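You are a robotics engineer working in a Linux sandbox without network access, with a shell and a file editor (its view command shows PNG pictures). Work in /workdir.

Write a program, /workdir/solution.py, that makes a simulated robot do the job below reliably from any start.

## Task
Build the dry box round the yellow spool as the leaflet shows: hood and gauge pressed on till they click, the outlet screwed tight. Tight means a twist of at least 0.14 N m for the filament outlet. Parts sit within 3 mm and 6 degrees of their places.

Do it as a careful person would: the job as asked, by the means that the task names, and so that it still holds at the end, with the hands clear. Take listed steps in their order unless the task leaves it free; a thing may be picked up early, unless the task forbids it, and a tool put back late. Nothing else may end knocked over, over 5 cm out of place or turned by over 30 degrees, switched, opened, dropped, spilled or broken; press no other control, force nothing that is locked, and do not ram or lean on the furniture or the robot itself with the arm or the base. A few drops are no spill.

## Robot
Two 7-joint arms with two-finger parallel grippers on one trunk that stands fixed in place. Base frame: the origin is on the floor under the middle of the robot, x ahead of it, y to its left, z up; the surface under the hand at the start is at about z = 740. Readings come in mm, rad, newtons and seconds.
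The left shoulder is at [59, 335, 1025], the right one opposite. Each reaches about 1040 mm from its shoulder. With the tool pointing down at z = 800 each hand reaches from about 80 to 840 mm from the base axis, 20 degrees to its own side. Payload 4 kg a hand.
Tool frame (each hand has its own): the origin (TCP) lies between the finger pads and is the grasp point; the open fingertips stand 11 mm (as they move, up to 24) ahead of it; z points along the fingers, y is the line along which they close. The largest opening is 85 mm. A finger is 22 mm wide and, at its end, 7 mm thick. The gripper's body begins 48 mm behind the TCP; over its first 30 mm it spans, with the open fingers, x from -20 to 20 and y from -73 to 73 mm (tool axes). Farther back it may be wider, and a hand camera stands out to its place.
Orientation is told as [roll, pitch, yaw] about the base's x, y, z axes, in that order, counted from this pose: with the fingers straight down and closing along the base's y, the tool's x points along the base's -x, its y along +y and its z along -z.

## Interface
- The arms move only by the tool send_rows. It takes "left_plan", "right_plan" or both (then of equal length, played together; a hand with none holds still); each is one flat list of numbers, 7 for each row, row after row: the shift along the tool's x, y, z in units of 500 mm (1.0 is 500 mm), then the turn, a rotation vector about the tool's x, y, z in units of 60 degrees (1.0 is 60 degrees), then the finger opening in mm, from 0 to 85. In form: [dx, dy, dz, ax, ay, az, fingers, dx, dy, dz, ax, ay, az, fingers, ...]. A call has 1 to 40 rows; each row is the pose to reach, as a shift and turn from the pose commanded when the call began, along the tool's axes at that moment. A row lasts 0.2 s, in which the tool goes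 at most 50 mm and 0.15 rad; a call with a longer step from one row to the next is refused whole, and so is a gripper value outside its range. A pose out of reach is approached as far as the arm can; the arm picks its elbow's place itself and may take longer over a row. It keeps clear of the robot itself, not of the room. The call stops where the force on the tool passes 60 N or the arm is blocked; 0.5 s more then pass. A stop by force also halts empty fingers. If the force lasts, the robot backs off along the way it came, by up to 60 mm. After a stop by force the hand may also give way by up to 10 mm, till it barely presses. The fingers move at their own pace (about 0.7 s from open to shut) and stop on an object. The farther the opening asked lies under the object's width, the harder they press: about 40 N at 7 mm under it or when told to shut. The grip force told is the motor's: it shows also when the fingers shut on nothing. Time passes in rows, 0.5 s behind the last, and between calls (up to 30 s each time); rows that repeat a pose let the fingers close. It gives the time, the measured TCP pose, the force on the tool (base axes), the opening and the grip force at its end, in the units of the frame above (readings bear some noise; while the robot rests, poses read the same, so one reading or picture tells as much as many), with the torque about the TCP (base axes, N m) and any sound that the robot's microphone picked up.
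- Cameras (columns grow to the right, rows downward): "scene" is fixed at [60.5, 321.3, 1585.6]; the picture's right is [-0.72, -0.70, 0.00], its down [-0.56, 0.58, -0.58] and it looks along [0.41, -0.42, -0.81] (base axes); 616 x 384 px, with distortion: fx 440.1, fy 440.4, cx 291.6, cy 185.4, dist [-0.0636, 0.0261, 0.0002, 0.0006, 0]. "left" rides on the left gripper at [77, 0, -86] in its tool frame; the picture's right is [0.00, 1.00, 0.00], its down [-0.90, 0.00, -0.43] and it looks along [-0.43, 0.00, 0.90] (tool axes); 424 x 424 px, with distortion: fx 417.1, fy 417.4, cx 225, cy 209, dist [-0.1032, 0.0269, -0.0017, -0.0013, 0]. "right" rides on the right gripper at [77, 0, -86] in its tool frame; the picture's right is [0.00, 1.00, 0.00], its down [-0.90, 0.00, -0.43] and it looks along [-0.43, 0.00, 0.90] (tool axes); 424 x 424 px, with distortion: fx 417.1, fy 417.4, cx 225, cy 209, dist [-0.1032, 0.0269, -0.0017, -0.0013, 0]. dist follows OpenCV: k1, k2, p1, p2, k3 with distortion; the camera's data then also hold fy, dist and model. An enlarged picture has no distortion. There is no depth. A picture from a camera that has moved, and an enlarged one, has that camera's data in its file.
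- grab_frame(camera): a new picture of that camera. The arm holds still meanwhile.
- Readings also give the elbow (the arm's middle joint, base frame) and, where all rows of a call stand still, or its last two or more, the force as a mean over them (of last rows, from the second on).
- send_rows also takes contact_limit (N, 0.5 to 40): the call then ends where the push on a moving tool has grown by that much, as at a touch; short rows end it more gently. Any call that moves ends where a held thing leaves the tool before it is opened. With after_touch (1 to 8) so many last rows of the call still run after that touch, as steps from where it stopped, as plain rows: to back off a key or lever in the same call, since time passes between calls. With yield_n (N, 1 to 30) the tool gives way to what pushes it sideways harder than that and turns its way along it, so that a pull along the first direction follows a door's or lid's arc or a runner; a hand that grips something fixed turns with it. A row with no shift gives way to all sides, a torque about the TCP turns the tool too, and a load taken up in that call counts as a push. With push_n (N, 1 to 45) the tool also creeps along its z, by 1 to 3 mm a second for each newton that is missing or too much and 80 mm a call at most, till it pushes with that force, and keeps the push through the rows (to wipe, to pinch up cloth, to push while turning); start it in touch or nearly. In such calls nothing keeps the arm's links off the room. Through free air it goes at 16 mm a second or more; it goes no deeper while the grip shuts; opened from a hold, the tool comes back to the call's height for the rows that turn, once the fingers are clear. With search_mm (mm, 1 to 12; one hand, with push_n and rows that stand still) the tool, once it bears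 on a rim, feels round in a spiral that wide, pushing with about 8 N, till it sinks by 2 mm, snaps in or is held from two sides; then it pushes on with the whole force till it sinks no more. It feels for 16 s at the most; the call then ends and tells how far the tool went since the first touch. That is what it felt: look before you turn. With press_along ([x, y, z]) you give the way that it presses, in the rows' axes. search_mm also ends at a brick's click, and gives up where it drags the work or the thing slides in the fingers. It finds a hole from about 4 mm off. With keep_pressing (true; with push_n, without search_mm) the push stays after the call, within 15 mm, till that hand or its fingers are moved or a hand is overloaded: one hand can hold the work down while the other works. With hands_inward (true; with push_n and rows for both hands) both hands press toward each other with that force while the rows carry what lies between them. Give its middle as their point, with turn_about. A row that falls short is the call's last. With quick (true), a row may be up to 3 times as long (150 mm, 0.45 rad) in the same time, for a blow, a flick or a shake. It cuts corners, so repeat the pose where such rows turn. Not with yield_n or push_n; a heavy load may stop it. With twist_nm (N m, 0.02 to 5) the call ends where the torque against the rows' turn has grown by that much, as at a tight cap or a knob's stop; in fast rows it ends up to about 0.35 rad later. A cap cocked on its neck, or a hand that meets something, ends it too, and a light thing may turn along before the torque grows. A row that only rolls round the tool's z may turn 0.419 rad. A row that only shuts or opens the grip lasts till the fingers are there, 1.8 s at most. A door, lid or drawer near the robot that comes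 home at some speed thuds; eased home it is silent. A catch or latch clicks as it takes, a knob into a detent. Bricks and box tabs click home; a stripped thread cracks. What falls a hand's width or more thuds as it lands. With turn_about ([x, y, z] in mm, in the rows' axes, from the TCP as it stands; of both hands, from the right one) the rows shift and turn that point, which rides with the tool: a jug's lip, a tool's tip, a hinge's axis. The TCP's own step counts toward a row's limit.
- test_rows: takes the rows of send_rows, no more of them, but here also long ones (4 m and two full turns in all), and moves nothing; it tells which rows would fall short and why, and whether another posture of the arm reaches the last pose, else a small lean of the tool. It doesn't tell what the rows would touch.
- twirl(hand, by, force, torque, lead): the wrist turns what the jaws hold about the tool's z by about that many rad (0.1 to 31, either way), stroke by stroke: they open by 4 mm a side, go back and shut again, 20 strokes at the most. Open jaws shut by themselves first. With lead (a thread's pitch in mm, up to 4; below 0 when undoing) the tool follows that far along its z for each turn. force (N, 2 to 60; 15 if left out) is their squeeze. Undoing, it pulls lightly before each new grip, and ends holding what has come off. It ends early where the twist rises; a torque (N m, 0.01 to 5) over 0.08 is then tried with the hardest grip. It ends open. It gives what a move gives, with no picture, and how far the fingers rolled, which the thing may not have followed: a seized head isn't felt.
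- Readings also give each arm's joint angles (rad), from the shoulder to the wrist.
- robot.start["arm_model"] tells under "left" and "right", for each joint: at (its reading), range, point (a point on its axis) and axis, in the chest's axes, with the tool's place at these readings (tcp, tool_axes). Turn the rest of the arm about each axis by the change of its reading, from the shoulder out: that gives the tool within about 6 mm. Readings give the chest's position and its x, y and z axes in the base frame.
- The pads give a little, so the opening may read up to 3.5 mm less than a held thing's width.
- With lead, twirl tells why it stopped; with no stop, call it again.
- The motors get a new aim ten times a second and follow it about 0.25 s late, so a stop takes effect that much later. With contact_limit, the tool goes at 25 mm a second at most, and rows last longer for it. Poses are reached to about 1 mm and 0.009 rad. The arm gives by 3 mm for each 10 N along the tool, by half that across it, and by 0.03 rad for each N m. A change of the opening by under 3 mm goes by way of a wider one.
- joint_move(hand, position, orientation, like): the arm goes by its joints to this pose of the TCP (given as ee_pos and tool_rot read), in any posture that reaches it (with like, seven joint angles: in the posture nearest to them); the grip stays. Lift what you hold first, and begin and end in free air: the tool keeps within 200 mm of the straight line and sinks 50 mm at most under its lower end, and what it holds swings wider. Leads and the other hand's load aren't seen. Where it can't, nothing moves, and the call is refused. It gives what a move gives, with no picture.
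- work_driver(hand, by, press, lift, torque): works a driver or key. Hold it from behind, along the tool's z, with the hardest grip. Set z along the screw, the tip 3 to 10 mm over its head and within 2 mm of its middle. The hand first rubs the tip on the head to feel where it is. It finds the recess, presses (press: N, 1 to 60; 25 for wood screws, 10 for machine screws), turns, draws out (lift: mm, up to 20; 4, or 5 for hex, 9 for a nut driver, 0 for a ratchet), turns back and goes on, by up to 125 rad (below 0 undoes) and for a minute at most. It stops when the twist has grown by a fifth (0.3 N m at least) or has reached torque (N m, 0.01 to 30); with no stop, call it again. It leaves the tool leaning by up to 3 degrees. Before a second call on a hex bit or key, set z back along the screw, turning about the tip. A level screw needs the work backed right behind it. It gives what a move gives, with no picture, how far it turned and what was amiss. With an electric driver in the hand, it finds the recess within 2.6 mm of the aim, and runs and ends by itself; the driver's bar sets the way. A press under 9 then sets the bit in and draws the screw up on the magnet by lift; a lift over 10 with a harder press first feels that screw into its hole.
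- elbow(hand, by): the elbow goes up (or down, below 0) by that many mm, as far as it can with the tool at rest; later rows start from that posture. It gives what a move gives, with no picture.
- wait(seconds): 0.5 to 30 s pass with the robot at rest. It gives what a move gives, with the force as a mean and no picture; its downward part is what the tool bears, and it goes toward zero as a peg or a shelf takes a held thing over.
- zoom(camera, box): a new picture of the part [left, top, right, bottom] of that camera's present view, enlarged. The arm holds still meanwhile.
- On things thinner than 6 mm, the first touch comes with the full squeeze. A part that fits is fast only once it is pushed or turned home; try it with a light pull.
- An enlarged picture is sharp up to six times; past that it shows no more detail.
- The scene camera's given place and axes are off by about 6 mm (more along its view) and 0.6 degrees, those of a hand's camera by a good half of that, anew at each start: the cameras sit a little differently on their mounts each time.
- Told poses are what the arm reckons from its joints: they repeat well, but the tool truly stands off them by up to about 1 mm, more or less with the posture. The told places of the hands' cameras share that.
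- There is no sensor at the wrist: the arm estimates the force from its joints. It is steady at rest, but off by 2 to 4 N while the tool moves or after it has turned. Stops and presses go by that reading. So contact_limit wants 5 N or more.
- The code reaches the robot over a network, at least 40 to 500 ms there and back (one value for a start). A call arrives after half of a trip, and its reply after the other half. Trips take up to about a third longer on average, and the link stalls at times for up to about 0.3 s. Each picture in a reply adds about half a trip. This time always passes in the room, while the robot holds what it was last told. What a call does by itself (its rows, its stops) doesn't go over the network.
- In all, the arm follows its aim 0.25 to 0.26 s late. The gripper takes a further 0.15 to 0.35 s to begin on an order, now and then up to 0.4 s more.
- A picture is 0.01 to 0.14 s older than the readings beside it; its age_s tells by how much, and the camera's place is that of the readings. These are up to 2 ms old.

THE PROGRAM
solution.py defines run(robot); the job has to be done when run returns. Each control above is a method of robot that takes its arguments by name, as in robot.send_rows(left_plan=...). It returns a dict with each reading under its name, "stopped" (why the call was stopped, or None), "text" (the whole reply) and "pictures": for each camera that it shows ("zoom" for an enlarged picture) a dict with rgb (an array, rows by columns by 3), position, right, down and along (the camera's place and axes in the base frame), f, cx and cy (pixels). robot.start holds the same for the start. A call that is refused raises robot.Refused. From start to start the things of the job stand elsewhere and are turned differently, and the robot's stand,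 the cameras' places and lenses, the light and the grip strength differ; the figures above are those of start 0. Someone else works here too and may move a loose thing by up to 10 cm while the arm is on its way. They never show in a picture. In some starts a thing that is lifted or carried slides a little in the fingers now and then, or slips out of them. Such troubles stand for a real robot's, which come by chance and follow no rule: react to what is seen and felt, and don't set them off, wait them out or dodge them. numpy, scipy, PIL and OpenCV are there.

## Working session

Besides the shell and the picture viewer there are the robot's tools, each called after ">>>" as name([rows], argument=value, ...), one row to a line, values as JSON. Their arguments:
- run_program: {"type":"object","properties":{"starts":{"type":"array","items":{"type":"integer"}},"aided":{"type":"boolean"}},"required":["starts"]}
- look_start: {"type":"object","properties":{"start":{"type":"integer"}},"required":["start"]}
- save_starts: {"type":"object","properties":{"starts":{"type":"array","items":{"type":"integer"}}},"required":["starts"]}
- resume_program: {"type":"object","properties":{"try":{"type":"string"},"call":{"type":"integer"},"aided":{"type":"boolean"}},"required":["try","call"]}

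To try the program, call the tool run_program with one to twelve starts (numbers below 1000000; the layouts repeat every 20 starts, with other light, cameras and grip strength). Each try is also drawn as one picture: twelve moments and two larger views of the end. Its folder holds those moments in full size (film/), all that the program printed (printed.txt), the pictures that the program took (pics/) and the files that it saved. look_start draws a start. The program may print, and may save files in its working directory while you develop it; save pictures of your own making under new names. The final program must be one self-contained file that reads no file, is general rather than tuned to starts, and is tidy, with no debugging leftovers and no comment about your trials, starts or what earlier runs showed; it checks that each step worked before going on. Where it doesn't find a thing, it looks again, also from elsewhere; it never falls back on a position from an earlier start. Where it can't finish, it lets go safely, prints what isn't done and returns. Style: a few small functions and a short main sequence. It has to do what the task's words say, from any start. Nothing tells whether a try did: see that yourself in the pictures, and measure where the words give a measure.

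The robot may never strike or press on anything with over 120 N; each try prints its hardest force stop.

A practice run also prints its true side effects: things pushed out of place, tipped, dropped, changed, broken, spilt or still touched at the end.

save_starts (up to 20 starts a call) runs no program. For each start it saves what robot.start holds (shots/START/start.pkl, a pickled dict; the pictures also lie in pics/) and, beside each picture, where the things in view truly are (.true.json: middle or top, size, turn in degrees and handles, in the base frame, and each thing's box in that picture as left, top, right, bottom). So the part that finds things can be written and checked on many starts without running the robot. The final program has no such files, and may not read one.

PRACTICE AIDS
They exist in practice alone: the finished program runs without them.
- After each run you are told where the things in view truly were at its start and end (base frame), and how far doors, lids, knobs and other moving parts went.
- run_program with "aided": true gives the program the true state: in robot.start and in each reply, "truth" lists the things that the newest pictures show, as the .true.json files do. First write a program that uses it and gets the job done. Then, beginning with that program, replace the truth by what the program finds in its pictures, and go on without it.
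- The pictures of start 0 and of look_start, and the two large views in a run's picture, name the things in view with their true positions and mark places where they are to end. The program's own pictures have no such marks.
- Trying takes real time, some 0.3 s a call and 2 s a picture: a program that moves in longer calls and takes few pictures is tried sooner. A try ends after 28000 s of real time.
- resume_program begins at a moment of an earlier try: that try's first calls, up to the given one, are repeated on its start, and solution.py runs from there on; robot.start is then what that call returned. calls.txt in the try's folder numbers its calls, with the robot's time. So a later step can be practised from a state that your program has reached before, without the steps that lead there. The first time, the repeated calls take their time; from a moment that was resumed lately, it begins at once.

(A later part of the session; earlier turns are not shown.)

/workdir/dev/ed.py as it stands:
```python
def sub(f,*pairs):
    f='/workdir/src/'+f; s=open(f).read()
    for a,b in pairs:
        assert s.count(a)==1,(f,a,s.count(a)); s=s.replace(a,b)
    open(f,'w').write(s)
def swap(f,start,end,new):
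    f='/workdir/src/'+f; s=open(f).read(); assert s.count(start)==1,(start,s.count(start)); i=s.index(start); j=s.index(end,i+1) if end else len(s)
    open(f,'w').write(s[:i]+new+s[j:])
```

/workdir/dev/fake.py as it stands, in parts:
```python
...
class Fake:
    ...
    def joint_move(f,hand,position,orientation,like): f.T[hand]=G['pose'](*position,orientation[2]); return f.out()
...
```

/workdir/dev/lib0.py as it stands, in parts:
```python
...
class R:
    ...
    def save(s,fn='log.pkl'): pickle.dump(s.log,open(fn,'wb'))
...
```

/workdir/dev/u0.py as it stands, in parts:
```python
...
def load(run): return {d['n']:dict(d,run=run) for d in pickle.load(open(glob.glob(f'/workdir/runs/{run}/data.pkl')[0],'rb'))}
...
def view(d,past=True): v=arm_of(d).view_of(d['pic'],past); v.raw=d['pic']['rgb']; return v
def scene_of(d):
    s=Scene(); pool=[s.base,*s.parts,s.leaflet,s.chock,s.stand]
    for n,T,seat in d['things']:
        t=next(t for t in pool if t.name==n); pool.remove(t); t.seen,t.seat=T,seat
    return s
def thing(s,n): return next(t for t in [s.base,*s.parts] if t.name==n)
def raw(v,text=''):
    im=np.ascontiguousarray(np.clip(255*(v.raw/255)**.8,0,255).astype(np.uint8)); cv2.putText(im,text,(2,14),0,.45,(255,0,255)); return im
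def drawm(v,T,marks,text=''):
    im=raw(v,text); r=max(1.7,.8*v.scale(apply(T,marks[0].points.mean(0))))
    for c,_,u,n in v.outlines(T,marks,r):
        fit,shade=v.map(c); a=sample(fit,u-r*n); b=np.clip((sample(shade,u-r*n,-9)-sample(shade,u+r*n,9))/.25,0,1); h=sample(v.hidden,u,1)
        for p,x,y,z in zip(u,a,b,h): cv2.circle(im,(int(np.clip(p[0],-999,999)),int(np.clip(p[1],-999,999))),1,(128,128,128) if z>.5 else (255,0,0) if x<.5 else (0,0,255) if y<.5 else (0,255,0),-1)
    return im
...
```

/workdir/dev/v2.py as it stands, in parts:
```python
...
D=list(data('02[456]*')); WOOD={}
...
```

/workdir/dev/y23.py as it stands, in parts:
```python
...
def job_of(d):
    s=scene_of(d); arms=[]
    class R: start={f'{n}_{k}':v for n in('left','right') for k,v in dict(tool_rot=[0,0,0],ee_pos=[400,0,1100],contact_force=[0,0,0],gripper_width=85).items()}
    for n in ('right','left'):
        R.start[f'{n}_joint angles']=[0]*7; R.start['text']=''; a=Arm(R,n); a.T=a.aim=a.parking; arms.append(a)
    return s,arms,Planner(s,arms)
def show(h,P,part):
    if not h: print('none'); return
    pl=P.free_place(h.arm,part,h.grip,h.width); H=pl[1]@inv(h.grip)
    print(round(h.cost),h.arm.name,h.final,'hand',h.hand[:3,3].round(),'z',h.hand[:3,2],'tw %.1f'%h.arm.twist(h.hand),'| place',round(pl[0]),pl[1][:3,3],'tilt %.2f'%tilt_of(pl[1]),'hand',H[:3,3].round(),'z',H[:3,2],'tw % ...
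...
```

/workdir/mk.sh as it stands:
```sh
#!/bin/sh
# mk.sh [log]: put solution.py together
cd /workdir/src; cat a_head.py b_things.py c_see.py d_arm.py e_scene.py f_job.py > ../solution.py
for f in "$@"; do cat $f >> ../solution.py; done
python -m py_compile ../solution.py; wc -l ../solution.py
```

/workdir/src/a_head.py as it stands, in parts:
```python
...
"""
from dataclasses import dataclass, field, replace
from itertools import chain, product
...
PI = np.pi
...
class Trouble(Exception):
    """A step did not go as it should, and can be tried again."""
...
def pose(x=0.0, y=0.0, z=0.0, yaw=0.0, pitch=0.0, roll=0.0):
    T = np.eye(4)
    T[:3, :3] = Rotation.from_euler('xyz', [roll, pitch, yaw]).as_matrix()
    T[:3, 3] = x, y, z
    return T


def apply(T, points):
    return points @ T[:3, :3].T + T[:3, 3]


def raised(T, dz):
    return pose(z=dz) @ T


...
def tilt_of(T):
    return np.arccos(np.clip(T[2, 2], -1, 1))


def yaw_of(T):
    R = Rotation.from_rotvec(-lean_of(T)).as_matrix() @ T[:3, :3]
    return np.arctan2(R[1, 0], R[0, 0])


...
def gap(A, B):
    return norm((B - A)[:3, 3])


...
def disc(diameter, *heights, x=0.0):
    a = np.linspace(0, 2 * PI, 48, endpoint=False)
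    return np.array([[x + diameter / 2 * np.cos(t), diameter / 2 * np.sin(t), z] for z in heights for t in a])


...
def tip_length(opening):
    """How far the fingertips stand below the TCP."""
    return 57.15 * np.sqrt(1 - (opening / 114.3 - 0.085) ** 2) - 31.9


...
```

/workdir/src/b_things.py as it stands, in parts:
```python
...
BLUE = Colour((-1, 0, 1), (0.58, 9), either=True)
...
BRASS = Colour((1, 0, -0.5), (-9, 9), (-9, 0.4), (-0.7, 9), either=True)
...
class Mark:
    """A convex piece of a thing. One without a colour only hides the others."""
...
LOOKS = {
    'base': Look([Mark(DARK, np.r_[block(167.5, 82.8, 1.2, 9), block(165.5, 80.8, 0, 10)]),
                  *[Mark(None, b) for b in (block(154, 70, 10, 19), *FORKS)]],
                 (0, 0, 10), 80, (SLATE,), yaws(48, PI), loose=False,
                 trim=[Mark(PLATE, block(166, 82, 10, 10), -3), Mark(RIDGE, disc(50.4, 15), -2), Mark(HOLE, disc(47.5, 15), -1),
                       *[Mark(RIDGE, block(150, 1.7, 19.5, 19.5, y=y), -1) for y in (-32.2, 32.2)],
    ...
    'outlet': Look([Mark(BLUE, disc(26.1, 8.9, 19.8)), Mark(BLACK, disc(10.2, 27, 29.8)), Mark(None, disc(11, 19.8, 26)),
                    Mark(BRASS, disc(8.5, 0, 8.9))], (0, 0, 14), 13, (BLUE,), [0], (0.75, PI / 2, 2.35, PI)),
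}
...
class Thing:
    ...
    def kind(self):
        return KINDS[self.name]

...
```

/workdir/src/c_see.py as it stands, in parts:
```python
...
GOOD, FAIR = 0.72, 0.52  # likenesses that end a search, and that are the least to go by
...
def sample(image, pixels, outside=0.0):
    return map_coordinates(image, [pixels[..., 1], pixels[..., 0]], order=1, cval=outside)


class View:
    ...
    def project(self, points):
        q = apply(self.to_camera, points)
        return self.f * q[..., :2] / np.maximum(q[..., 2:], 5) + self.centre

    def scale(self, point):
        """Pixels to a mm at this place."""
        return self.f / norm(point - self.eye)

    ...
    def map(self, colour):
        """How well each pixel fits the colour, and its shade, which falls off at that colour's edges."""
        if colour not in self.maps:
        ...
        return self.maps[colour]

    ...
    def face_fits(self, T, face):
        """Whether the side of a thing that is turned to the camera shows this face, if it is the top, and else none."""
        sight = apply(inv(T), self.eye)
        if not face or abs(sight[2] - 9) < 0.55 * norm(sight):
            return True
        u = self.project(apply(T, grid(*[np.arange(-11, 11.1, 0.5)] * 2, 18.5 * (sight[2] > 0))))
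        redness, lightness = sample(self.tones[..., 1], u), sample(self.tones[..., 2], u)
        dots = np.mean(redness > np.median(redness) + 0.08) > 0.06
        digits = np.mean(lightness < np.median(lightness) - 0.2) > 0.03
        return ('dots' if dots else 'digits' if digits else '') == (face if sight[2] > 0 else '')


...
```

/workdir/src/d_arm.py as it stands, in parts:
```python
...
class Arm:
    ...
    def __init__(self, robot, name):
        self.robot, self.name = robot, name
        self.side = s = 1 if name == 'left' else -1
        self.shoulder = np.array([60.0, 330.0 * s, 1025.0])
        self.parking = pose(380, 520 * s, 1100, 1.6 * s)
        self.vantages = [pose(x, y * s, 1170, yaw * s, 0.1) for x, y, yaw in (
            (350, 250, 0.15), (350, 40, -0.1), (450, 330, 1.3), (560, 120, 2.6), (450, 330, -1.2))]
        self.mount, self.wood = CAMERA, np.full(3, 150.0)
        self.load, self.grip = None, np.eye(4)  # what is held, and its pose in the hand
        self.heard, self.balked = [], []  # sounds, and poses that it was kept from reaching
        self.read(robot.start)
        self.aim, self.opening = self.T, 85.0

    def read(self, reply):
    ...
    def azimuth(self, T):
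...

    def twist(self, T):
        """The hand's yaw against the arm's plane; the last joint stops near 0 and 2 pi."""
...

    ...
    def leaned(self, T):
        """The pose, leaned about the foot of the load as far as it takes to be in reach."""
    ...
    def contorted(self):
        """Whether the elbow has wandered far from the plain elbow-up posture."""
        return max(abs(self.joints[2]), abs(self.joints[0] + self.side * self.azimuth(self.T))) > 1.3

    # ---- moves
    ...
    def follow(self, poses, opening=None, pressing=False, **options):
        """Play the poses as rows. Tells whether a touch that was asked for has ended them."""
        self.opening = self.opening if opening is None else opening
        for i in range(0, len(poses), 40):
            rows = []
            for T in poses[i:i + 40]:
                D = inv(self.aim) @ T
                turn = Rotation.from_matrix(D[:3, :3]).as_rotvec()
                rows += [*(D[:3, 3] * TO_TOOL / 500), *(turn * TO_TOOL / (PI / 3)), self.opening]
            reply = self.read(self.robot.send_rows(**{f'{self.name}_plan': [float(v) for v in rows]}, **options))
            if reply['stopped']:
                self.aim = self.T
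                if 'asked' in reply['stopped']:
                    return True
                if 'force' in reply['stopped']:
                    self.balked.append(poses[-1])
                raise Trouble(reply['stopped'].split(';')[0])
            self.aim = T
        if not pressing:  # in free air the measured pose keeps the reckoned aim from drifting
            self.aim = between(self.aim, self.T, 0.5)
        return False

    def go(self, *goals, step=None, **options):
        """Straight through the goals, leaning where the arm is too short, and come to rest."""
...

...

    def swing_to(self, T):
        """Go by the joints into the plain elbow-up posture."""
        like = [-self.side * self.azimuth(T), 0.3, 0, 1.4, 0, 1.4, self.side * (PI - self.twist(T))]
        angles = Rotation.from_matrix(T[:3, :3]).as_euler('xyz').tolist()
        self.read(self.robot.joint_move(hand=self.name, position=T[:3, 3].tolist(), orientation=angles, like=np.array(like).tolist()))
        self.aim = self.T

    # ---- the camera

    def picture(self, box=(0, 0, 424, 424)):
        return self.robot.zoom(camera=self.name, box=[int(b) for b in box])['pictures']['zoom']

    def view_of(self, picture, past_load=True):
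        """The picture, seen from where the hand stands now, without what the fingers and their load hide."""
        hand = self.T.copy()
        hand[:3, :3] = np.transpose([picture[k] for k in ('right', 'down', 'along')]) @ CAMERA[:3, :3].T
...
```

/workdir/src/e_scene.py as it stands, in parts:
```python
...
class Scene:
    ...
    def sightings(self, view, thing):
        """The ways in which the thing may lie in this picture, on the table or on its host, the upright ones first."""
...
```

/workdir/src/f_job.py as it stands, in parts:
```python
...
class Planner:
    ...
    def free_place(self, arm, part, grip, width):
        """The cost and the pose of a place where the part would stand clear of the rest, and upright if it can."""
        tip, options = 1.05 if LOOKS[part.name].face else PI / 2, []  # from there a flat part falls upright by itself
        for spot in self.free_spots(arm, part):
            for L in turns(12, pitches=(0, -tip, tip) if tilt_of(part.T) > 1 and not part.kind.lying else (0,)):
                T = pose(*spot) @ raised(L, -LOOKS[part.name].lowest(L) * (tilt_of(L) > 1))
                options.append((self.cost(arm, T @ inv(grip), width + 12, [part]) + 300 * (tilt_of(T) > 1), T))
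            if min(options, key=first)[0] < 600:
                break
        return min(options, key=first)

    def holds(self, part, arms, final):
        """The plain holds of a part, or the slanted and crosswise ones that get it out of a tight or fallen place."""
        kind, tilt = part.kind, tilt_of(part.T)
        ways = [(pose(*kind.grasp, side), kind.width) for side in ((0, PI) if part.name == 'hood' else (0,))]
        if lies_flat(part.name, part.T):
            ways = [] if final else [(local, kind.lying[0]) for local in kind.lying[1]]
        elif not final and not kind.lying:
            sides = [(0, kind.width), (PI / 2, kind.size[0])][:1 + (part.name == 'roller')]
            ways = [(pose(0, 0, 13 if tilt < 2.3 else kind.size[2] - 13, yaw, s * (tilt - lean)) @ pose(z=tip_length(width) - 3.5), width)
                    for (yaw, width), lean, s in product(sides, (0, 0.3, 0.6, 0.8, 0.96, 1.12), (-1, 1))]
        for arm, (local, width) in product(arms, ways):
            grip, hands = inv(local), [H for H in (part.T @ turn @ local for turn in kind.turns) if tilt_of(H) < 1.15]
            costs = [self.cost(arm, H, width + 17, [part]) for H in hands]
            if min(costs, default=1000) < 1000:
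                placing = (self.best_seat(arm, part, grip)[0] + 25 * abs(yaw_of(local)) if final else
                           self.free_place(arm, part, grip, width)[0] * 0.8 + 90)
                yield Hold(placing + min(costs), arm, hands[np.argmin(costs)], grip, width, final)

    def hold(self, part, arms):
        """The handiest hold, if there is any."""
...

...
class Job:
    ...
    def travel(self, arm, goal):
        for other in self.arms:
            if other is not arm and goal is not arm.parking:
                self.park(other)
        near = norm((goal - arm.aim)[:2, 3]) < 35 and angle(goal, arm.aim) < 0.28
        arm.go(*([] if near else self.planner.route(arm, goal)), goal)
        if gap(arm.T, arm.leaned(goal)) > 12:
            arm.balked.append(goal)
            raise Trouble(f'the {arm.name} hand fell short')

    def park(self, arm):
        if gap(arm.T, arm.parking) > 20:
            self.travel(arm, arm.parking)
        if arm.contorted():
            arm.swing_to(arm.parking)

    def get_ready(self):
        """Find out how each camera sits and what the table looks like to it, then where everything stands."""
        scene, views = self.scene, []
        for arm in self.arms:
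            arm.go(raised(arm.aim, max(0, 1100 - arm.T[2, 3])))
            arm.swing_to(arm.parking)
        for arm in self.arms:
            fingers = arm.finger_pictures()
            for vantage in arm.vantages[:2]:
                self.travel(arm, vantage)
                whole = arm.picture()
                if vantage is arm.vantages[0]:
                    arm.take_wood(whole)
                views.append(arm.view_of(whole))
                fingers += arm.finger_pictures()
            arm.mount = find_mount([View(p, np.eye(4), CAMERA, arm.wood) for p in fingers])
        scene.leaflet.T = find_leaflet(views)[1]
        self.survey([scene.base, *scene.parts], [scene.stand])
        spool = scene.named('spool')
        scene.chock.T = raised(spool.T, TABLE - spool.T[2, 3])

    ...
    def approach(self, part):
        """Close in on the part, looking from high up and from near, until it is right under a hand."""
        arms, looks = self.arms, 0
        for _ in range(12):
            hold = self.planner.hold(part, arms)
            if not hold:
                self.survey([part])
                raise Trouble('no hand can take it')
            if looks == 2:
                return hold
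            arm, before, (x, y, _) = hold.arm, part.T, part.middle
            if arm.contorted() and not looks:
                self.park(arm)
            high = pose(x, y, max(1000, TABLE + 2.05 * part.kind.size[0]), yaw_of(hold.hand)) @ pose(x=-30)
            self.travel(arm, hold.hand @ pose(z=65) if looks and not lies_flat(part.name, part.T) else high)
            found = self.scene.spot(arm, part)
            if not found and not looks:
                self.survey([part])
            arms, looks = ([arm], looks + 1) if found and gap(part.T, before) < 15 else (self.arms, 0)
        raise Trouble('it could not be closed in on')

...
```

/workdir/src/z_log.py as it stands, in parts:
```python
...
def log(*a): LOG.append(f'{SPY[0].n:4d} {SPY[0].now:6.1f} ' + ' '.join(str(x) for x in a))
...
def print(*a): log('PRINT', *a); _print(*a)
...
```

```bash
cd /workdir; cp -r src old/src_before_stuck; grep -h -i "joints allow\|would meet" runs/050_start88/*.txt runs/050_start60/*.txt runs/050_start67/*.txt | cut -c1-300 | sort | uniq -c | sort -rn | head -8; ls runs/050_start88; sed -n '186,192p' runs/050_start88/calls.txt | cut -c1-300
cd dev; python - <<'E'
from ed import *
sub('a_head.py',("from dataclasses import","from contextlib import suppress\nfrom dataclasses import"))
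sub('d_arm.py',
("""        self.heard, self.balked = [], []  # sounds, and poses that it was kept from reaching
""","""        self.heard, self.balked = [], []  # sounds, and poses that it was kept from reaching
        self.stuck = False  # whether its joints have come to an end
"""),
("""        \"\"\"Whether the elbow has wandered far from the plain elbow-up posture.\"\"\"
        return max(abs(self.joints[2]), abs(self.joints[0] + self.side * self.azimuth(self.T))) > 1.3
""","""        \"\"\"Whether the elbow or the wrist has wandered far from the plain elbow-up posture.\"\"\"
        return max(np.abs([self.joints[0] + self.side * self.azimuth(self.T), self.joints[2], self.joints[4]])) > 1.3
"""),
("""            if reply['stopped']:
                self.aim = self.T
                if 'asked' in reply['stopped']:
                    return True
                if 'force' in reply['stopped']:
                    self.balked.append(poses[-1])
                raise Trouble(reply['stopped'].split(';')[0])
            self.aim = T
""","""            stop = reply['stopped'] or not pressing and gap(self.T, T) > 14 and f'the {self.name} hand fell short'
            self.aim = self.T if stop else T
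            if stop and 'asked' in stop:
                return True
            if stop:
                self.balked.append(poses[-1])
                self.stuck = 'force' not in stop
                raise Trouble(stop.split(';')[0])
"""))
swap('d_arm.py',"    def swing_to(self, T):","    # ---- the camera",'''    def swing_aside(self):
        """Rise above everything, then go to the side by the joints, into the plain elbow-up posture."""
        T = raised(self.parking, self.load.kind.size[2] if self.load else 0)
        with suppress(Trouble):
            self.go(pose(*self.T[:2, 3], max(T[2, 3], self.T[2, 3]), yaw_of(self.T)))
        like = np.array([-self.side * self.azimuth(T), 0.3, 0, 1.4, 0, 1.4, self.side * (PI - self.twist(T))])
        self.read(self.robot.joint_move(hand=self.name, position=T[:3, 3].tolist(), orientation=[0.0, 0.0, float(yaw_of(T))],
                                        like=like.tolist()))
        self.aim, self.stuck = self.T, False

''')
sub('f_job.py',
("""        if gap(arm.T, arm.leaned(goal)) > 12:
            arm.balked.append(goal)
            raise Trouble(f'the {arm.name} hand fell short')
""",""),
("""        if gap(arm.T, arm.parking) > 20:
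            self.travel(arm, arm.parking)
        if arm.contorted():
            arm.swing_to(arm.parking)
""","""        if arm.contorted():
            arm.swing_aside()
        elif gap(arm.T, arm.parking) > 20:
            self.travel(arm, arm.parking)
"""),
("""            arm.go(raised(arm.aim, max(0, 1100 - arm.T[2, 3])))
            arm.swing_to(arm.parking)
""","""            arm.swing_aside()
"""),
("""        for arm in self.arms:
            if arm.opening < 85:
""","""        for arm in self.arms:
            if arm.stuck:
                arm.swing_aside()
            if arm.opening < 85:
"""),
("for _ in range(12):\n            hold","for _ in range(10):\n            hold"))
E
cd ..; ./mk.sh z_log.py
```

```text
      1  239  507.4        send_rows ['left hand out of reach, approached as far as the arm can: row 1 (row 1: the arm would meet the other arm; shor'] [230.4, -353.7, 1091.4]
      1  238  506.0        send_rows ['left hand out of reach, approached as far as the arm can: row 3 (row 3: the arm would meet the other arm; shor'] [229.8, -355.8, 1069.6]
calls.txt
data.pkl
film
film.png
joints.txt
log.txt
pics
printed.txt
solution.py
186 308.8 s send_rows
187 310.4 s send_rows
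188 311.5 s send_rows
189 313.4 s send_rows
190 316.4 s send_rows
191 318.9 s send_rows
192 320.2 s send_rows
1333 ../solution.py
```

```bash
cd /workdir/runs; grep -n "PRINT\|PICK\|thud" 050_start97/log.txt | cut -c1-200 | head -30; echo; grep -n "PRINT\|PICK\|thud" 050_start65/log.txt | cut -c1-200 | head -30
```

```text
19:  50   90.2 PICK pod right [ 367. -281.  770.] twist 5.56 lean 0.0 cost 3 True
29:  78  142.2 PICK roller right [387.  91. 772.] twist 5.25 lean 0.22 cost 39 True
39: 107  195.7 PICK roller right [355. 169. 772.] twist 4.94 lean 0.0 cost 18 True
49: 136  248.9 PICK spool right [503. 189. 872.] twist 2.19 lean 0.3 cost 59 True
51: 142  265.8 PRINT DROP spool 0.44 [565.4 -44.  925.4] call 142
52: 143  267.7 PRINT Trouble with the spool: dropped
57: 156  301.1 PICK spool left [639. 121. 788.] twist 1.32 lean 0.02 cost 272 False
63: 178  360.4 PICK spool right [351. 121. 868.] twist 4.75 lean 0.0 cost 19 True
73: 211  426.3 PICK hood right [ 523. -282.  942.] twist 4.89 lean 0.0 cost 107 True
75: 217  441.1        send_rows ['heard: thud'] [618.8, -164.3, 1128.9]
76: 217  441.1 PRINT DROP hood 0.68 [ 618.8 -164.3 1128.9] call 217
77: 218  442.8 PRINT Trouble with the hood: dropped
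81: 228  457.2 PICK hood right [ 570. -225.  942.] twist 4.69 lean 0.0 cost 107 True
90: 256  508.9 PICK gauge right [544. -98. 771.] twist 5.13 lean 0.0 cost 53 True
103: 289  566.4 PRINT Trouble with the outlet: no hand can take it
106: 292  571.2 PRINT Trouble with the outlet: no hand can take it
109: 295  575.8 PRINT Trouble with the outlet: no hand can take it
112: 298  581.0 PRINT Trouble with the outlet: no hand can take it
115: 301  585.7 PRINT Trouble with the outlet: no hand can take it
118: 304  590.3 PRINT Trouble with the outlet: no hand can take it
121: 307  595.6 PRINT Trouble with the outlet: no hand can take it
122: 307  595.6 PRINT Not done: the outlet could not be fitted. Still to fit: outlet

19:  64  152.6 PICK pod right [451.  36. 770.] twist 1.35 lean 0.0 cost 2 True
29:  91  186.6 PICK roller right [469. 128. 772.] twist 2.74 lean 0.0 cost 0 True
39: 120  224.7 PICK roller right [356.  73. 772.] twist 1.59 lean 0.0 cost 7 True
49: 150  271.4 PICK spool left [578. 248. 875.] twist 2.78 lean 0.0 cost 23 True
51: 156  282.6 PRINT DROP spool 0.25 [510.3 172.9 908.8] call 156
52: 157  284.2 PRINT Trouble with the spool: dropped
60: 181  330.4 PICK spool left [530. 200. 868.] twist 2.64 lean 0.01 cost 23 True
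63: 187  341.7 PRINT Trouble with the spool: stopped in row 14 (left hand): the held thing left the tool
68: 200  366.0 PICK spool right [536. 104. 868.] twist 4.56 lean 0.0 cost 24 True
78: 232  413.7 PICK hood right [ 639. -316.  942.] twist 1.96 lean 0.0 cost 43 True
80: 238  425.0        send_rows ['heard: thud'] [619.1, -166.6, 1128.6]
81: 238  425.0 PRINT DROP hood 0.5 [ 619.1 -166.6 1128.6] call 238
82: 239  426.4 PRINT Trouble with the hood: dropped
87: 251  468.2 PICK hood right [ 618. -378.  793.] twist 1.56 lean 0.57 cost 246 False
93: 275  510.9 PICK hood right [ 588. -244.  943.] twist 3.49 lean 0.0 cost 40 True
102: 303  554.8 PICK gauge right [ 363. -270.  771.] twist 3.24 lean 0.0 cost 32 True
105: 309  565.5 PRINT Trouble with the gauge: stopped in row 10 (right hand): the held thing left the tool
110: 322  590.3 PICK gauge left [ 364. -225.  771.] twist 1.15 lean 0.0 cost 24 True
113: 328  602.7 PRINT Trouble with the gauge: stopped in row 19 (left hand): the held thing left the tool
117: 338  612.8 PICK gauge left [448. -44. 771.] twist 1.31 lean 0.0 cost 20 True
126: 369  662.3 PICK outlet right [ 435. -300.  772.] twist 5.14 lean 0.0 cost 4 True
129: 375  673.8 PRINT Trouble with the outlet: stopped in row 16 (right hand): the held thing left the tool
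133: 385  690.5 PICK outlet right [ 527. -211.  772.] twist 1.09 lean 0.0 cost 8 True
135: 391  703.0        send_rows ['heard: thud', 'stopped in row 19 (right hand): the held thing left the tool; the commanded pose is now the measured one'] [546.3, -162.5, 904.3]
136: 391  703.0 PRINT Trouble with the outlet: stopped in row 19 (right hand): the held thing left the tool
143: 408  744.0 PRINT Trouble with the outlet: no hand can take it
147: 415  774.2 PRINT Trouble with the outlet: no hand can take it
150: 418  778.0 PRINT Trouble with the outlet: no hand can take it
154: 424  787.6 PRINT Trouble with the outlet: no hand can take it
159: 432  809.2 PRINT Trouble with the outlet: no hand can take it
```

```bash
cd /workdir/dev; sed -n '137,160p' ../runs/050_start65/log.txt | cut -c1-200; sed -n '98,106p' ../runs/050_start97/log.txt | cut -c1-200; python - <<'E'
from u0 import *
a=load('050_start65'); b=load('050_start97')
na=[n for n in a if 395<=n<=418]; nb=[n for n in b if 283<=n<=292]
print(na,nb)
ims=[cv2.resize(raw(view(a[n]),str(n)),(320,320)) for n in na[-6:]]+[cv2.resize(raw(view(b[n]),str(n)),(320,320)) for n in nb[-2:]]
save('/tmp/m.png',ims,4)
E
```

```text
 397  716.0    examine outlet 0.00 none
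 399  716.0    examine outlet 0.81 [ 719 -156  755] yaw -179 tilt 94 ERR [-0.8 -0.7  2.1]  truetilt 90
 401  721.6    examine outlet 0.82 [ 720 -154  753] yaw -169 tilt 48 ERR [0.2 0.8 0.1]  truetilt 90
 405  738.4    examine outlet 0.71 [ 721 -155  753] yaw -172 tilt 90 ERR [0.8 0.  0.1]  truetilt 90
 408  744.0    examine outlet 0.90 [ 715 -156  760] yaw -168 tilt 85 ERR [-5.1 -1.1  7.4]  truetilt 90
 408  744.0 SURVEY done
 408  744.0 PRINT Trouble with the outlet: no hand can take it
 411  757.0    examine outlet 0.85 [ 720 -155  753] yaw -175 tilt 49 ERR [0.3 0.5 0.2]  truetilt 90
 415  774.2    examine outlet 0.72 [ 721 -156  753] yaw -172 tilt 90 ERR [ 1.  -0.5  0.1]  truetilt 90
 415  774.2 SURVEY done
 415  774.2 PRINT Trouble with the outlet: no hand can take it
 418  778.0    examine outlet 0.77 [ 721 -156  753] yaw -173 tilt 90 ERR [ 1.2 -0.5  0.1]  truetilt 90
 418  778.0 SURVEY done
 418  778.0 PRINT Trouble with the outlet: no hand can take it
 421  781.9    examine outlet 0.70 [ 721 -155  753] yaw -172 tilt 90 ERR [ 1.  -0.   0.1]  truetilt 90
 424  787.6    examine outlet 0.90 [ 716 -156  759] yaw -174 tilt 85 ERR [-4.1 -0.7  6.3]  truetilt 90
 424  787.6 SURVEY done
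 424  787.6 PRINT Trouble with the outlet: no hand can take it
 426  796.1    examine outlet 0.76 [ 721 -155  753] yaw -176 tilt 86 ERR [0.6 0.2 0.4]  truetilt 90
 429  803.2    examine outlet 0.72 [ 721 -155  753] yaw -172 tilt 90 ERR [0.9 0.  0.1]  truetilt 90
 432  809.2    examine outlet 0.88 [ 716 -156  759] yaw -158 tilt 84 ERR [-3.9 -0.6  6. ]  truetilt 90
 432  809.2 SURVEY done
 432  809.2 PRINT Trouble with the outlet: no hand can take it
 432  809.2 PRINT Not done: the outlet could not be fitted. Still to fit: outlet
 283  553.2    examine outlet 0.51 [511 137 753] yaw 78 tilt 90 ERR [ 0.8 -0.1  0.1]  truetilt 90
 286  561.3    examine outlet 0.77 [511 137 754] yaw -100 tilt 86 ERR [1.5 0.5 0.8]  truetilt 90
 286  561.3 SURVEY done
 289  566.4    examine outlet 0.78 [511 138 754] yaw 48 tilt 56 ERR [1.1 0.6 1.1]  truetilt 90
 289  566.4 SURVEY done
 289  566.4 PRINT Trouble with the outlet: no hand can take it
 292  571.2    examine outlet 0.78 [510 137 757] yaw 46 tilt 56 ERR [-0.  -0.4  3.5]  truetilt 90
 292  571.2 SURVEY done
 292  571.2 PRINT Trouble with the outlet: no hand can take it
[397, 398, 399, 401, 404, 405, 407, 408, 411, 414, 415, 417, 418] [283, 285, 286, 288, 289, 291, 292]
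```

View /tmp/m.png

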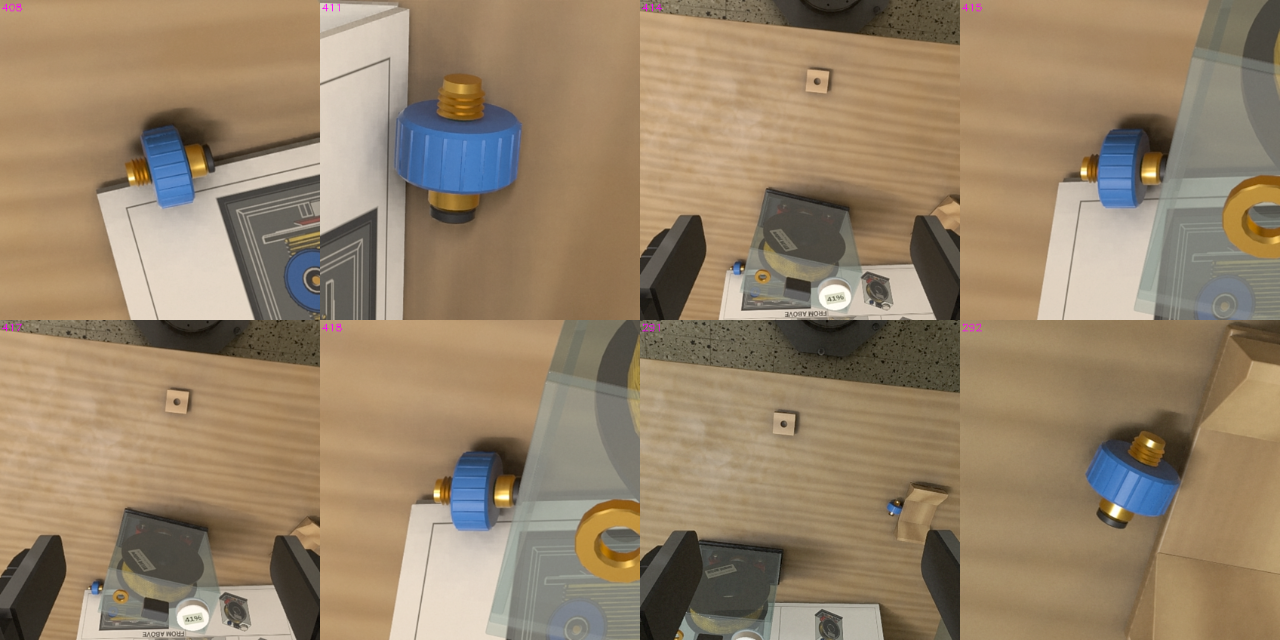

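```bash
cd /workdir/dev; cat > y30.py <<'E'
from u0 import *
import re,random
# collect the examine pictures of the outlet with truth
out=[]
for f in sorted(glob.glob('/workdir/runs/0[345]*_start*/log.txt')):
    run=f.split('/')[-2]; L=open(f).read().split('\n')
    ns=[(int(l.split()[0]),int(l.split('truetilt')[1])) for l in L if 'examine outlet' in l and 'truetilt' in l]
    if not ns: continue
    fallen=[n for n,t in ns if t>15]; up=[n for n,t in ns if t<=15]
    if not fallen and run[:3] not in('047','046'): continue
    try: D=load(run)
    except Exception as e: continue
    for n in fallen[:7]+(up[:4] if run[:3] in ('047','046') else []):
        if n in D and 'things' in D[n]: out.append(D[n])
pickle.dump(out,open('/tmp/outlets.pkl','wb')); print(len(out))
E
python y30.py; cat > y31.py <<'E'
from u0 import *
S=pickle.load(open('/tmp/outlets.pkl','rb'))
def test(label):
    res=[]
    for d in S:
        t=[t for t in d['truth'] if t['name']=='filament outlet']
        if not t: continue
        t=t[0]; s=scene_of(d); o=thing(s,'outlet')
        if o.seat is not None: continue
        if o.T is None: o.T=pose(*t['centre'][:2],740) if t['tilt']>15 else None
        v=view(d); best=(0,None)
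        for sc,T in s.sightings(v,o):
            if sc>best[0]:
                best=sc,T
                if sc>GOOD and tilt_of(T)<.1: break
        if best[1] is None: res.append((d['run'],d['n'],t['tilt'],0,-1,99,v.scale(np.array(t['centre'])))); continue
        c=apply(best[1],np.array([0,0,14.]))
        res.append((d['run'],d['n'],t['tilt'],best[0],np.degrees(tilt_of(best[1])),norm((c-t['centre'])[:2]),v.scale(c)))
    up=[r for r in res if r[2]<=15]; fa=[r for r in res if r[2]>15]
    print(label,'upright',len(up),'score pct',np.percentile([r[3] for r in up],[0,5,25,50]),'err',np.percentile([r[5] for r in up],[50,90,100]),'wrong tilt',sum(abs(r[4]-r[2])>15 for r in up))
    print('   fallen',len(fa),'score pct',np.percentile([r[3] for r in fa],[5,25,50]),'wrong tilt',sum(abs(r[4]-r[2])>15 for r in fa))
    for r in res:
        if abs(r[4]-r[2])>15: print('      %s %d true %d score %.2f tilt %.0f err %.1f scale %.1f'%r)
if sys.argv[1]=='a': test('old')
else:
    LOOKS['outlet'].marks[2]=Mark(BRASS,disc(11,19.8,26)); test('neck')
E
(python y31.py a > /tmp/a.txt 2>&1 &) ; time python y31.py b > /tmp/b.txt 2>&1; sleep 5; cat /tmp/a.txt /tmp/b.txt
```

```text
79
old upright 47 score pct [0.28 0.73 0.78 0.88] err [  0.62   1.5  392.62] wrong tilt 0
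   fallen 32 score pct [0.   0.75 0.79] wrong tilt 13
      038_start27 251 true 90 score 0.00 tilt -1 err 99.0 scale 6.6
      038_start27 255 true 90 score 0.79 tilt 50 err 1.4 scale 6.3
      038_start27 257 true 90 score 0.80 tilt 50 err 1.3 scale 6.4
      045_start55 223 true 42 score 0.00 tilt -1 err 99.0 scale 7.2
      045_start55 225 true 42 score 0.78 tilt 0 err 0.7 scale 6.3
      045_start55 229 true 42 score 0.85 tilt 0 err 1.0 scale 6.6
      050_start65 401 true 90 score 0.82 tilt 48 err 0.8 scale 6.3
      050_start65 411 true 90 score 0.85 tilt 49 err 0.6 scale 6.2
      050_start97 283 true 90 score 0.00 tilt -1 err 99.0 scale 6.0
      050_start97 289 true 90 score 0.78 tilt 56 err 1.2 scale 4.1
      050_start97 292 true 90 score 0.78 tilt 56 err 0.4 scale 4.1
      050_start97 298 true 90 score 0.75 tilt 55 err 0.4 scale 4.1
      050_start97 301 true 90 score 0.75 tilt 56 err 1.3 scale 4.1
neck upright 47 score pct [0.26 0.62 0.68 0.75] err [  0.75   1.62 392.78] wrong tilt 5
   fallen 32 score pct [0.   0.63 0.74] wrong tilt 3
      038_start27 251 true 90 score 0.00 tilt -1 err 99.0 scale 6.6
      045_start55 223 true 42 score 0.00 tilt -1 err 99.0 scale 7.2
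      047_start74 260 true 0 score 0.82 tilt 21 err 2.1 scale 6.6
      047_start74 262 true 0 score 0.76 tilt 174 err 0.7 scale 6.7
      047_start77 280 true 0 score 0.67 tilt 180 err 1.1 scale 6.6
      047_start77 282 true 0 score 0.75 tilt 174 err 0.8 scale 6.7
      047_start80 244 true 0 score 0.67 tilt 180 err 1.4 scale 6.6
      050_start97 283 true 90 score 0.00 tilt -1 err 99.0 scale 6.0
real	0m32.109s
user	0m30.340s
sys	0m1.427s
```

```bash
cd /workdir/dev; cat > y32.py <<'E'
from u0 import *
S=pickle.load(open('/tmp/outlets.pkl','rb'))
M=list(LOOKS['outlet'].marks); ims=[]
for run,n in (('047_start74',260),('047_start77',282),('047_start80',244),('050_start65',411),('050_start97',292),('045_start55',229)):
    d=next(d for d in S if d['run']==run and d['n']==n); s=scene_of(d); o=thing(s,'outlet'); v=view(d)
    t=[t for t in d['truth'] if t['name']=='filament outlet'][0]
    LOOKS['outlet'].marks[2]=Mark(BRASS,disc(11,19.8,26))
    c=[(sc,T) for sc,T in s.sightings(v,o) if abs(np.degrees(tilt_of(T))-t['tilt'])<12]
    sc,T=max(c,key=first); ims.append(drawm(v,T,LOOKS['outlet'].marks,'%.2f'%sc))
save('/tmp/m.png',ims,3)
E
python y32.py
```

```text
(no output)
```

View /tmp/m.png

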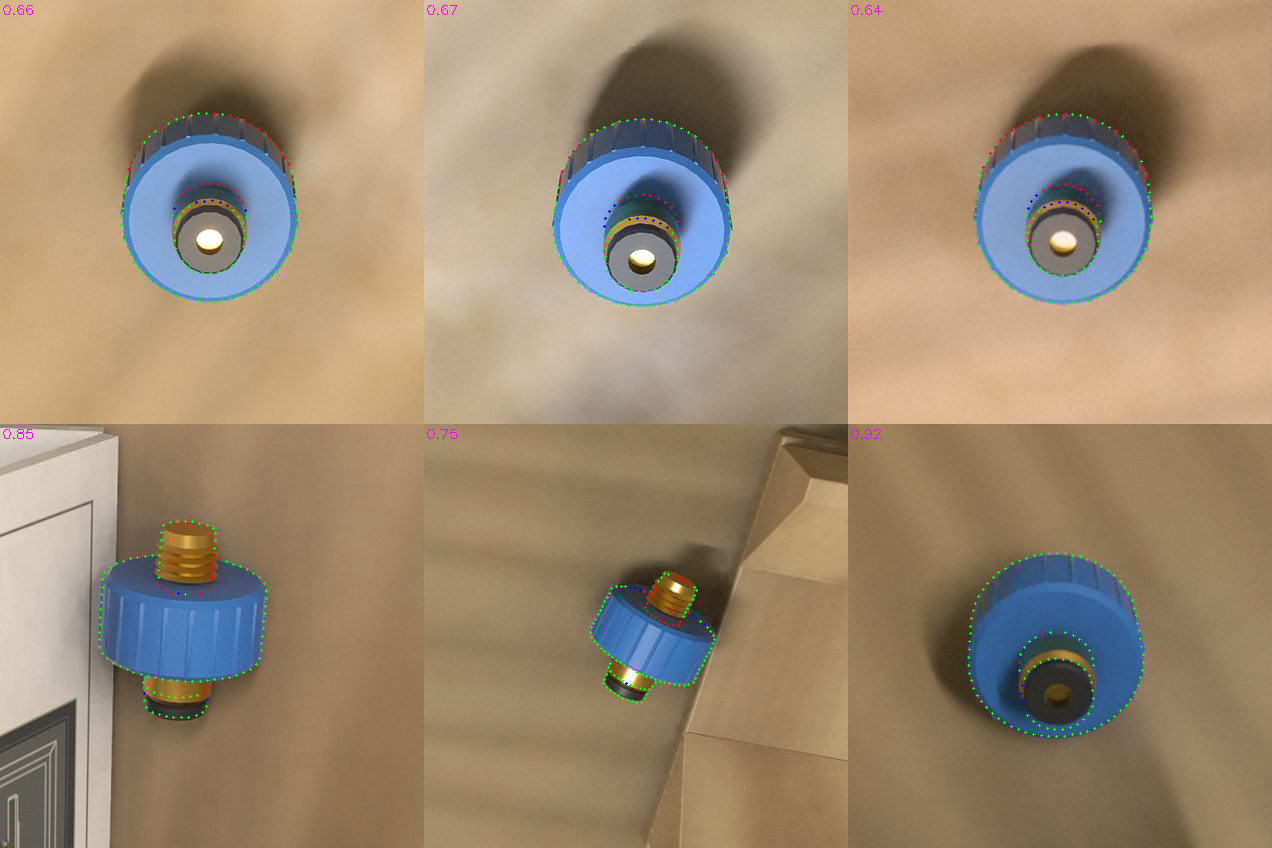

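```bash
cd /workdir/dev; python - <<'E'
from ed import *
sub('c_see.py',
("""        sight = apply(inv(T), self.eye)
        if not face or abs(sight[2] - 9) < 0.55 * norm(sight):
            return True
""","""        sight = apply(inv(T), self.eye)
        steep = abs(sight[2] - 9) / norm(sight)
        if face == 'stem' and 0.15 < steep < 0.75:  # the knob has to hide the root of the stem on its far side
            return sample(self.map(BLUE)[0], self.project(apply(T, disc(4, 8 if sight[2] > 0 else 21)))).mean() > 0.4
        if face in ('', 'stem') or steep < 0.55:
            return True
"""))
sub('b_things.py',("[0], (0.75, PI / 2, 2.35, PI)),","[0], (0.75, PI / 2, 2.35, PI), 'stem'),"))
sub('f_job.py',("1.05 if LOOKS[part.name].face else PI / 2","1.05 if part.kind.size[2] < 20 else PI / 2"),
("""                    for (yaw, width), lean, s in product(sides, (0, 0.3, 0.6, 0.8, 0.96, 1.12), (-1, 1))]
""","""                    for (yaw, width), lean, s in product(sides, (0, 0.3, 0.6, 0.8, 0.96, 1.12), (-1, 1))]
            if abs(tilt - PI / 2) < 0.3:  # it has rolled, and may lie against something: take it by its ends
                width = kind.size[2] - 1
                ways += [(pose(0, 0, width / 2, PI / 2, roll=s * PI / 2) @ pose(x, 0, tip_length(width) - 7), width)
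                         for x, s in product((0, -6, 6), (-1, 1))]
"""))
E
cat > y31.py <<'E'
from y23 import *
S=pickle.load(open('/tmp/outlets.pkl','rb'))
res=[]
for d in S:
    t=[t for t in d['truth'] if t['name']=='filament outlet']
    if not t: continue
    t=t[0]; s,arms,P=job_of(d); o=thing(s,'outlet')
    if o.seat is not None: continue
    if o.T is None: o.T=pose(*t['centre'][:2],740) if t['tilt']>15 else None
    v=view(d); best=(0,None)
    for sc,T in s.sightings(v,o):
        if sc>best[0] and v.face_fits(T,'stem'):
            best=sc,T
            if sc>GOOD and tilt_of(T)<.1: break
    if best[1] is None: res.append((d['run'],d['n'],t['tilt'],0,-1,99,v.scale(np.array(t['centre'])))); continue
    c=apply(best[1],np.array([0,0,14.]))
    res.append((d['run'],d['n'],t['tilt'],best[0],np.degrees(tilt_of(best[1])),norm((c-t['centre'])[:2]),v.scale(c)))
    if t['tilt']>15:
        print('      %s %d true %d score %.2f tilt %.0f err %.1f scale %.1f'%res[-1]); o.T=best[1]; h=P.hold(o,arms); print('          w',h and h.width,end=' '); show(h,P,o)
up=[r for r in res if r[2]<=15]; fa=[r for r in res if r[2]>15]
print('upright',len(up),'score pct',np.percentile([r[3] for r in up],[0,5,25,50]),'err',np.percentile([r[5] for r in up],[50,90,100]),'wrong tilt',sum(abs(r[4]-r[2])>15 for r in up))
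print('   fallen',len(fa),'score pct',np.percentile([r[3] for r in fa],[5,25,50]),'wrong tilt',sum(abs(r[4]-r[2])>15 for r in fa))
E
time python y31.py
```

```text
      036_start8 401 true 90 score 0.74 tilt 80 err 0.9 scale 6.6
          w 30 394 left False hand [684. 103. 774.] z [0.1  0.16 0.98] tw 2.5 | place 300 [500.   180.   753.05] tilt 1.57 hand [487. 190. 770.] z [-0. -0.  1.] tw 0.8
      036_start8 405 true 90 score 0.80 tilt 90 err 1.4 scale 3.6
          w 26 370 left False hand [680. 108. 774.] z [-0.  0.  1.] tw 4.0 | place 300 [500.   180.   753.05] tilt 1.57 hand [511. 187. 774.] z [0. 0. 1.] tw 0.8
      036_start8 408 true 90 score 0.80 tilt 89 err 3.4 scale 3.6
          w 26 410 left False hand [677. 108. 777.] z [-0.    0.01  1.  ] tw 4.0 | place 302 [500.   180.   753.05] tilt 1.57 hand [512. 187. 774.] z [0.02 0.01 1.  ] tw 0.8
      036_start8 411 true 90 score 0.82 tilt 90 err 1.5 scale 3.6
          w 26 370 left False hand [679. 108. 774.] z [-0.  0.  1.] tw 4.0 | place 300 [500.   180.   753.05] tilt 1.57 hand [511. 187. 774.] z [0. 0. 1.] tw 0.8
      036_start8 414 true 90 score 0.82 tilt 90 err 1.5 scale 3.6
          w 26 370 left False hand [679. 108. 774.] z [ 0. -0.  1.] tw 4.0 | place 300 [500.   180.   753.05] tilt 1.57 hand [511. 187. 774.] z [0. 0. 1.] tw 0.8
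      036_start8 417 true 90 score 0.82 tilt 90 err 1.0 scale 3.6
          w 26 370 left False hand [680. 108. 774.] z [ 0. -0.  1.] tw 4.0 | place 300 [500.   180.   753.05] tilt 1.57 hand [511. 187. 774.] z [0. 0. 1.] tw 0.8
      036_start8 420 true 90 score 0.83 tilt 90 err 1.1 scale 3.6
          w 26 370 left False hand [680. 108. 774.] z [ 0. -0.  1.] tw 4.0 | place 300 [500.   180.   753.05] tilt 1.57 hand [511. 187. 774.] z [0. 0. 1.] tw 0.8
      038_start27 253 true 90 score 0.67 tilt 90 err 3.4 scale 5.9
          w 30 337 right False hand [ 614. -134.  770.] z [-0. -0.  1.] tw 1.9 | place 301 [ 590.   -180.    753.05] tilt 1.57 hand [ 574. -182.  770.] z [ 0. -0.  1.] tw 5.0
      038_start27 255 true 90 score 0.71 tilt 86 err 1.2 scale 6.3
          w 30 357 right False hand [ 618. -137.  770.] z [ 0.08 -0.21  0.97] tw 1.9 | place 301 [ 590.   -180.    753.05] tilt 1.57 hand [ 574. -182.  770.] z [ 0. -0.  1.] tw 5.0
      038_start27 257 true 90 score 0.56 tilt 94 err 1.5 scale 6.4
          w 26 357 right False hand [ 611. -131.  779.] z [ 0.02 -0.03  1.  ] tw 3.5 | place 307 [ 590.   -180.    753.05] tilt 1.57 hand [ 580. -174.  774.] z [ 0.07 -0.04  1.  ] tw 5.5
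      038_start27 259 true 90 score 0.85 tilt 90 err 1.4 scale 6.5
          w 26 258 right False hand [ 600. -138.  768.] z [-0.54 -0.47  0.7 ] tw 3.5 | place 93 [ 590. -180.  740.] tilt 0.00 hand [ 590. -195.  768.] z [-0.   -0.7   0.72] tw 1.3
      038_start32 265 true 42 score 0.98 tilt 41 err 0.8 scale 6.6
          w 26 164 left False hand [ 497. -125.  775.] z [-0.39  0.01  0.92] tw 2.9 | place 39 [ 380. -180.  740.] tilt 0.00 hand [ 372. -180.  772.] z [-0.4   0.    0.92] tw 1.0
      038_start32 267 true 42 score 0.95 tilt 41 err 0.5 scale 6.4
          w 26 165 left False hand [ 498. -125.  774.] z [-0.4   0.01  0.92] tw 2.9 | place 39 [ 380. -180.  740.] tilt 0.00 hand [ 372. -180.  772.] z [-0.4   0.    0.92] tw 1.0
      045_start55 225 true 42 score 0.78 tilt 0 err 0.7 scale 6.3
          w 26 31 right True hand [ 547. -147.  772.] z [0. 0. 1.] tw 2.2 | place 0 [ 560. -180.  740.] tilt 0.00 hand [ 560. -180.  772.] z [0. 0. 1.] tw 5.5
      045_start55 227 true 42 score 0.96 tilt 41 err 0.7 scale 6.4
          w 26 105 right True hand [ 542. -155.  769.] z [-0.35 -0.55  0.76] tw 3.8 | place 0 [ 560. -180.  740.] tilt 0.00 hand [ 560. -180.  772.] z [0. 0. 1.] tw 5.5
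      045_start55 229 true 42 score 0.85 tilt 0 err 1.0 scale 6.6
          w 26 31 right True hand [ 547. -146.  772.] z [-0. -0.  1.] tw 2.3 | place 0 [ 560. -180.  740.] tilt 0.00 hand [ 560. -180.  772.] z [0. 0. 1.] tw 5.5
      050_start65 399 true 90 score 0.81 tilt 94 err 1.1 scale 5.7
          w 30 519 right False hand [ 708. -154.  770.] z [-0.31  0.04  0.95] tw 3.0 | place 300 [ 590.   -240.    753.05] tilt 1.57 hand [ 580. -253.  770.] z [ 0. -0.  1.] tw 5.1
      050_start65 401 true 90 score 0.82 tilt 48 err 0.8 scale 6.3
          w None none
      050_start65 405 true 90 score 0.71 tilt 90 err 0.8 scale 3.4
          w 30 413 right False hand [ 710. -155.  768.] z [-0.26 -0.04  0.97] tw 3.0 | place 300 [ 590.   -240.    753.05] tilt 1.57 hand [ 580. -253.  770.] z [ 0. -0.  1.] tw 5.1
      050_start65 408 true 90 score 0.90 tilt 85 err 5.2 scale 3.4
          w 30 399 right False hand [ 707. -158.  776.] z [-0.45 -0.16  0.88] tw 3.0 | place 300 [ 590.   -240.    753.05] tilt 1.57 hand [ 577. -248.  770.] z [ 0. -0.  1.] tw 5.1
      050_start65 411 true 90 score 0.85 tilt 49 err 0.6 scale 6.2
          w None none
      050_start65 415 true 90 score 0.72 tilt 90 err 1.1 scale 3.4
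          w 30 413 right False hand [ 711. -156.  768.] z [-0.26 -0.04  0.97] tw 3.0 | place 300 [ 590.   -240.    753.05] tilt 1.57 hand [ 580. -253.  770.] z [ 0. -0.  1.] tw 5.1
      050_start65 418 true 90 score 0.77 tilt 90 err 1.3 scale 3.4
          w 30 413 right False hand [ 711. -156.  768.] z [-0.26 -0.03  0.97] tw 3.0 | place 300 [ 590.   -240.    753.05] tilt 1.57 hand [ 580. -253.  770.] z [ 0. -0.  1.] tw 5.1
      050_start97 286 true 90 score 0.77 tilt 86 err 1.6 scale 4.1
          w 30 493 left False hand [511. 132. 771.] z [0.08 0.03 1.  ] tw 1.8 | place 300 [500.    60.   753.05] tilt 1.57 hand [487.  70. 770.] z [-0. -0.  1.] tw 1.1
      050_start97 289 true 90 score 0.76 tilt 86 err 1.9 scale 4.1
          w 30 493 left False hand [511. 133. 771.] z [0.08 0.03 1.  ] tw 1.8 | place 300 [500.    60.   753.05] tilt 1.57 hand [487.  70. 770.] z [-0. -0.  1.] tw 1.1
      050_start97 292 true 90 score 0.76 tilt 86 err 1.7 scale 4.1
          w 30 493 left False hand [510. 131. 771.] z [ 0.05 -0.07  1.  ] tw 1.8 | place 300 [500.    60.   753.05] tilt 1.57 hand [487.  70. 770.] z [-0. -0.  1.] tw 1.1
      050_start97 295 true 90 score 0.77 tilt 86 err 1.4 scale 4.1
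          w 30 492 left False hand [510. 132. 771.] z [0.07 0.01 1.  ] tw 1.8 | place 300 [500.    60.   753.05] tilt 1.57 hand [487.  70. 770.] z [-0. -0.  1.] tw 1.1
      050_start97 298 true 90 score 0.74 tilt 86 err 0.8 scale 4.1
          w 30 492 left False hand [510. 131. 773.] z [ 0.06 -0.01  1.  ] tw 1.8 | place 300 [500.    60.   753.05] tilt 1.57 hand [487.  70. 770.] z [-0. -0.  1.] tw 1.1
      050_start97 301 true 90 score 0.74 tilt 86 err 2.0 scale 4.1
          w 30 493 left False hand [511. 133. 771.] z [0.07 0.02 1.  ] tw 1.8 | place 300 [500.    60.   753.05] tilt 1.57 hand [487.  70. 770.] z [-0. -0.  1.] tw 1.1
upright 47 score pct [0.28 0.73 0.78 0.88] err [  0.62   1.5  392.62] wrong tilt 0
   fallen 32 score pct [0.   0.73 0.78] wrong tilt 7
real	1m30.385s
user	1m28.371s
sys	0m1.241s
```

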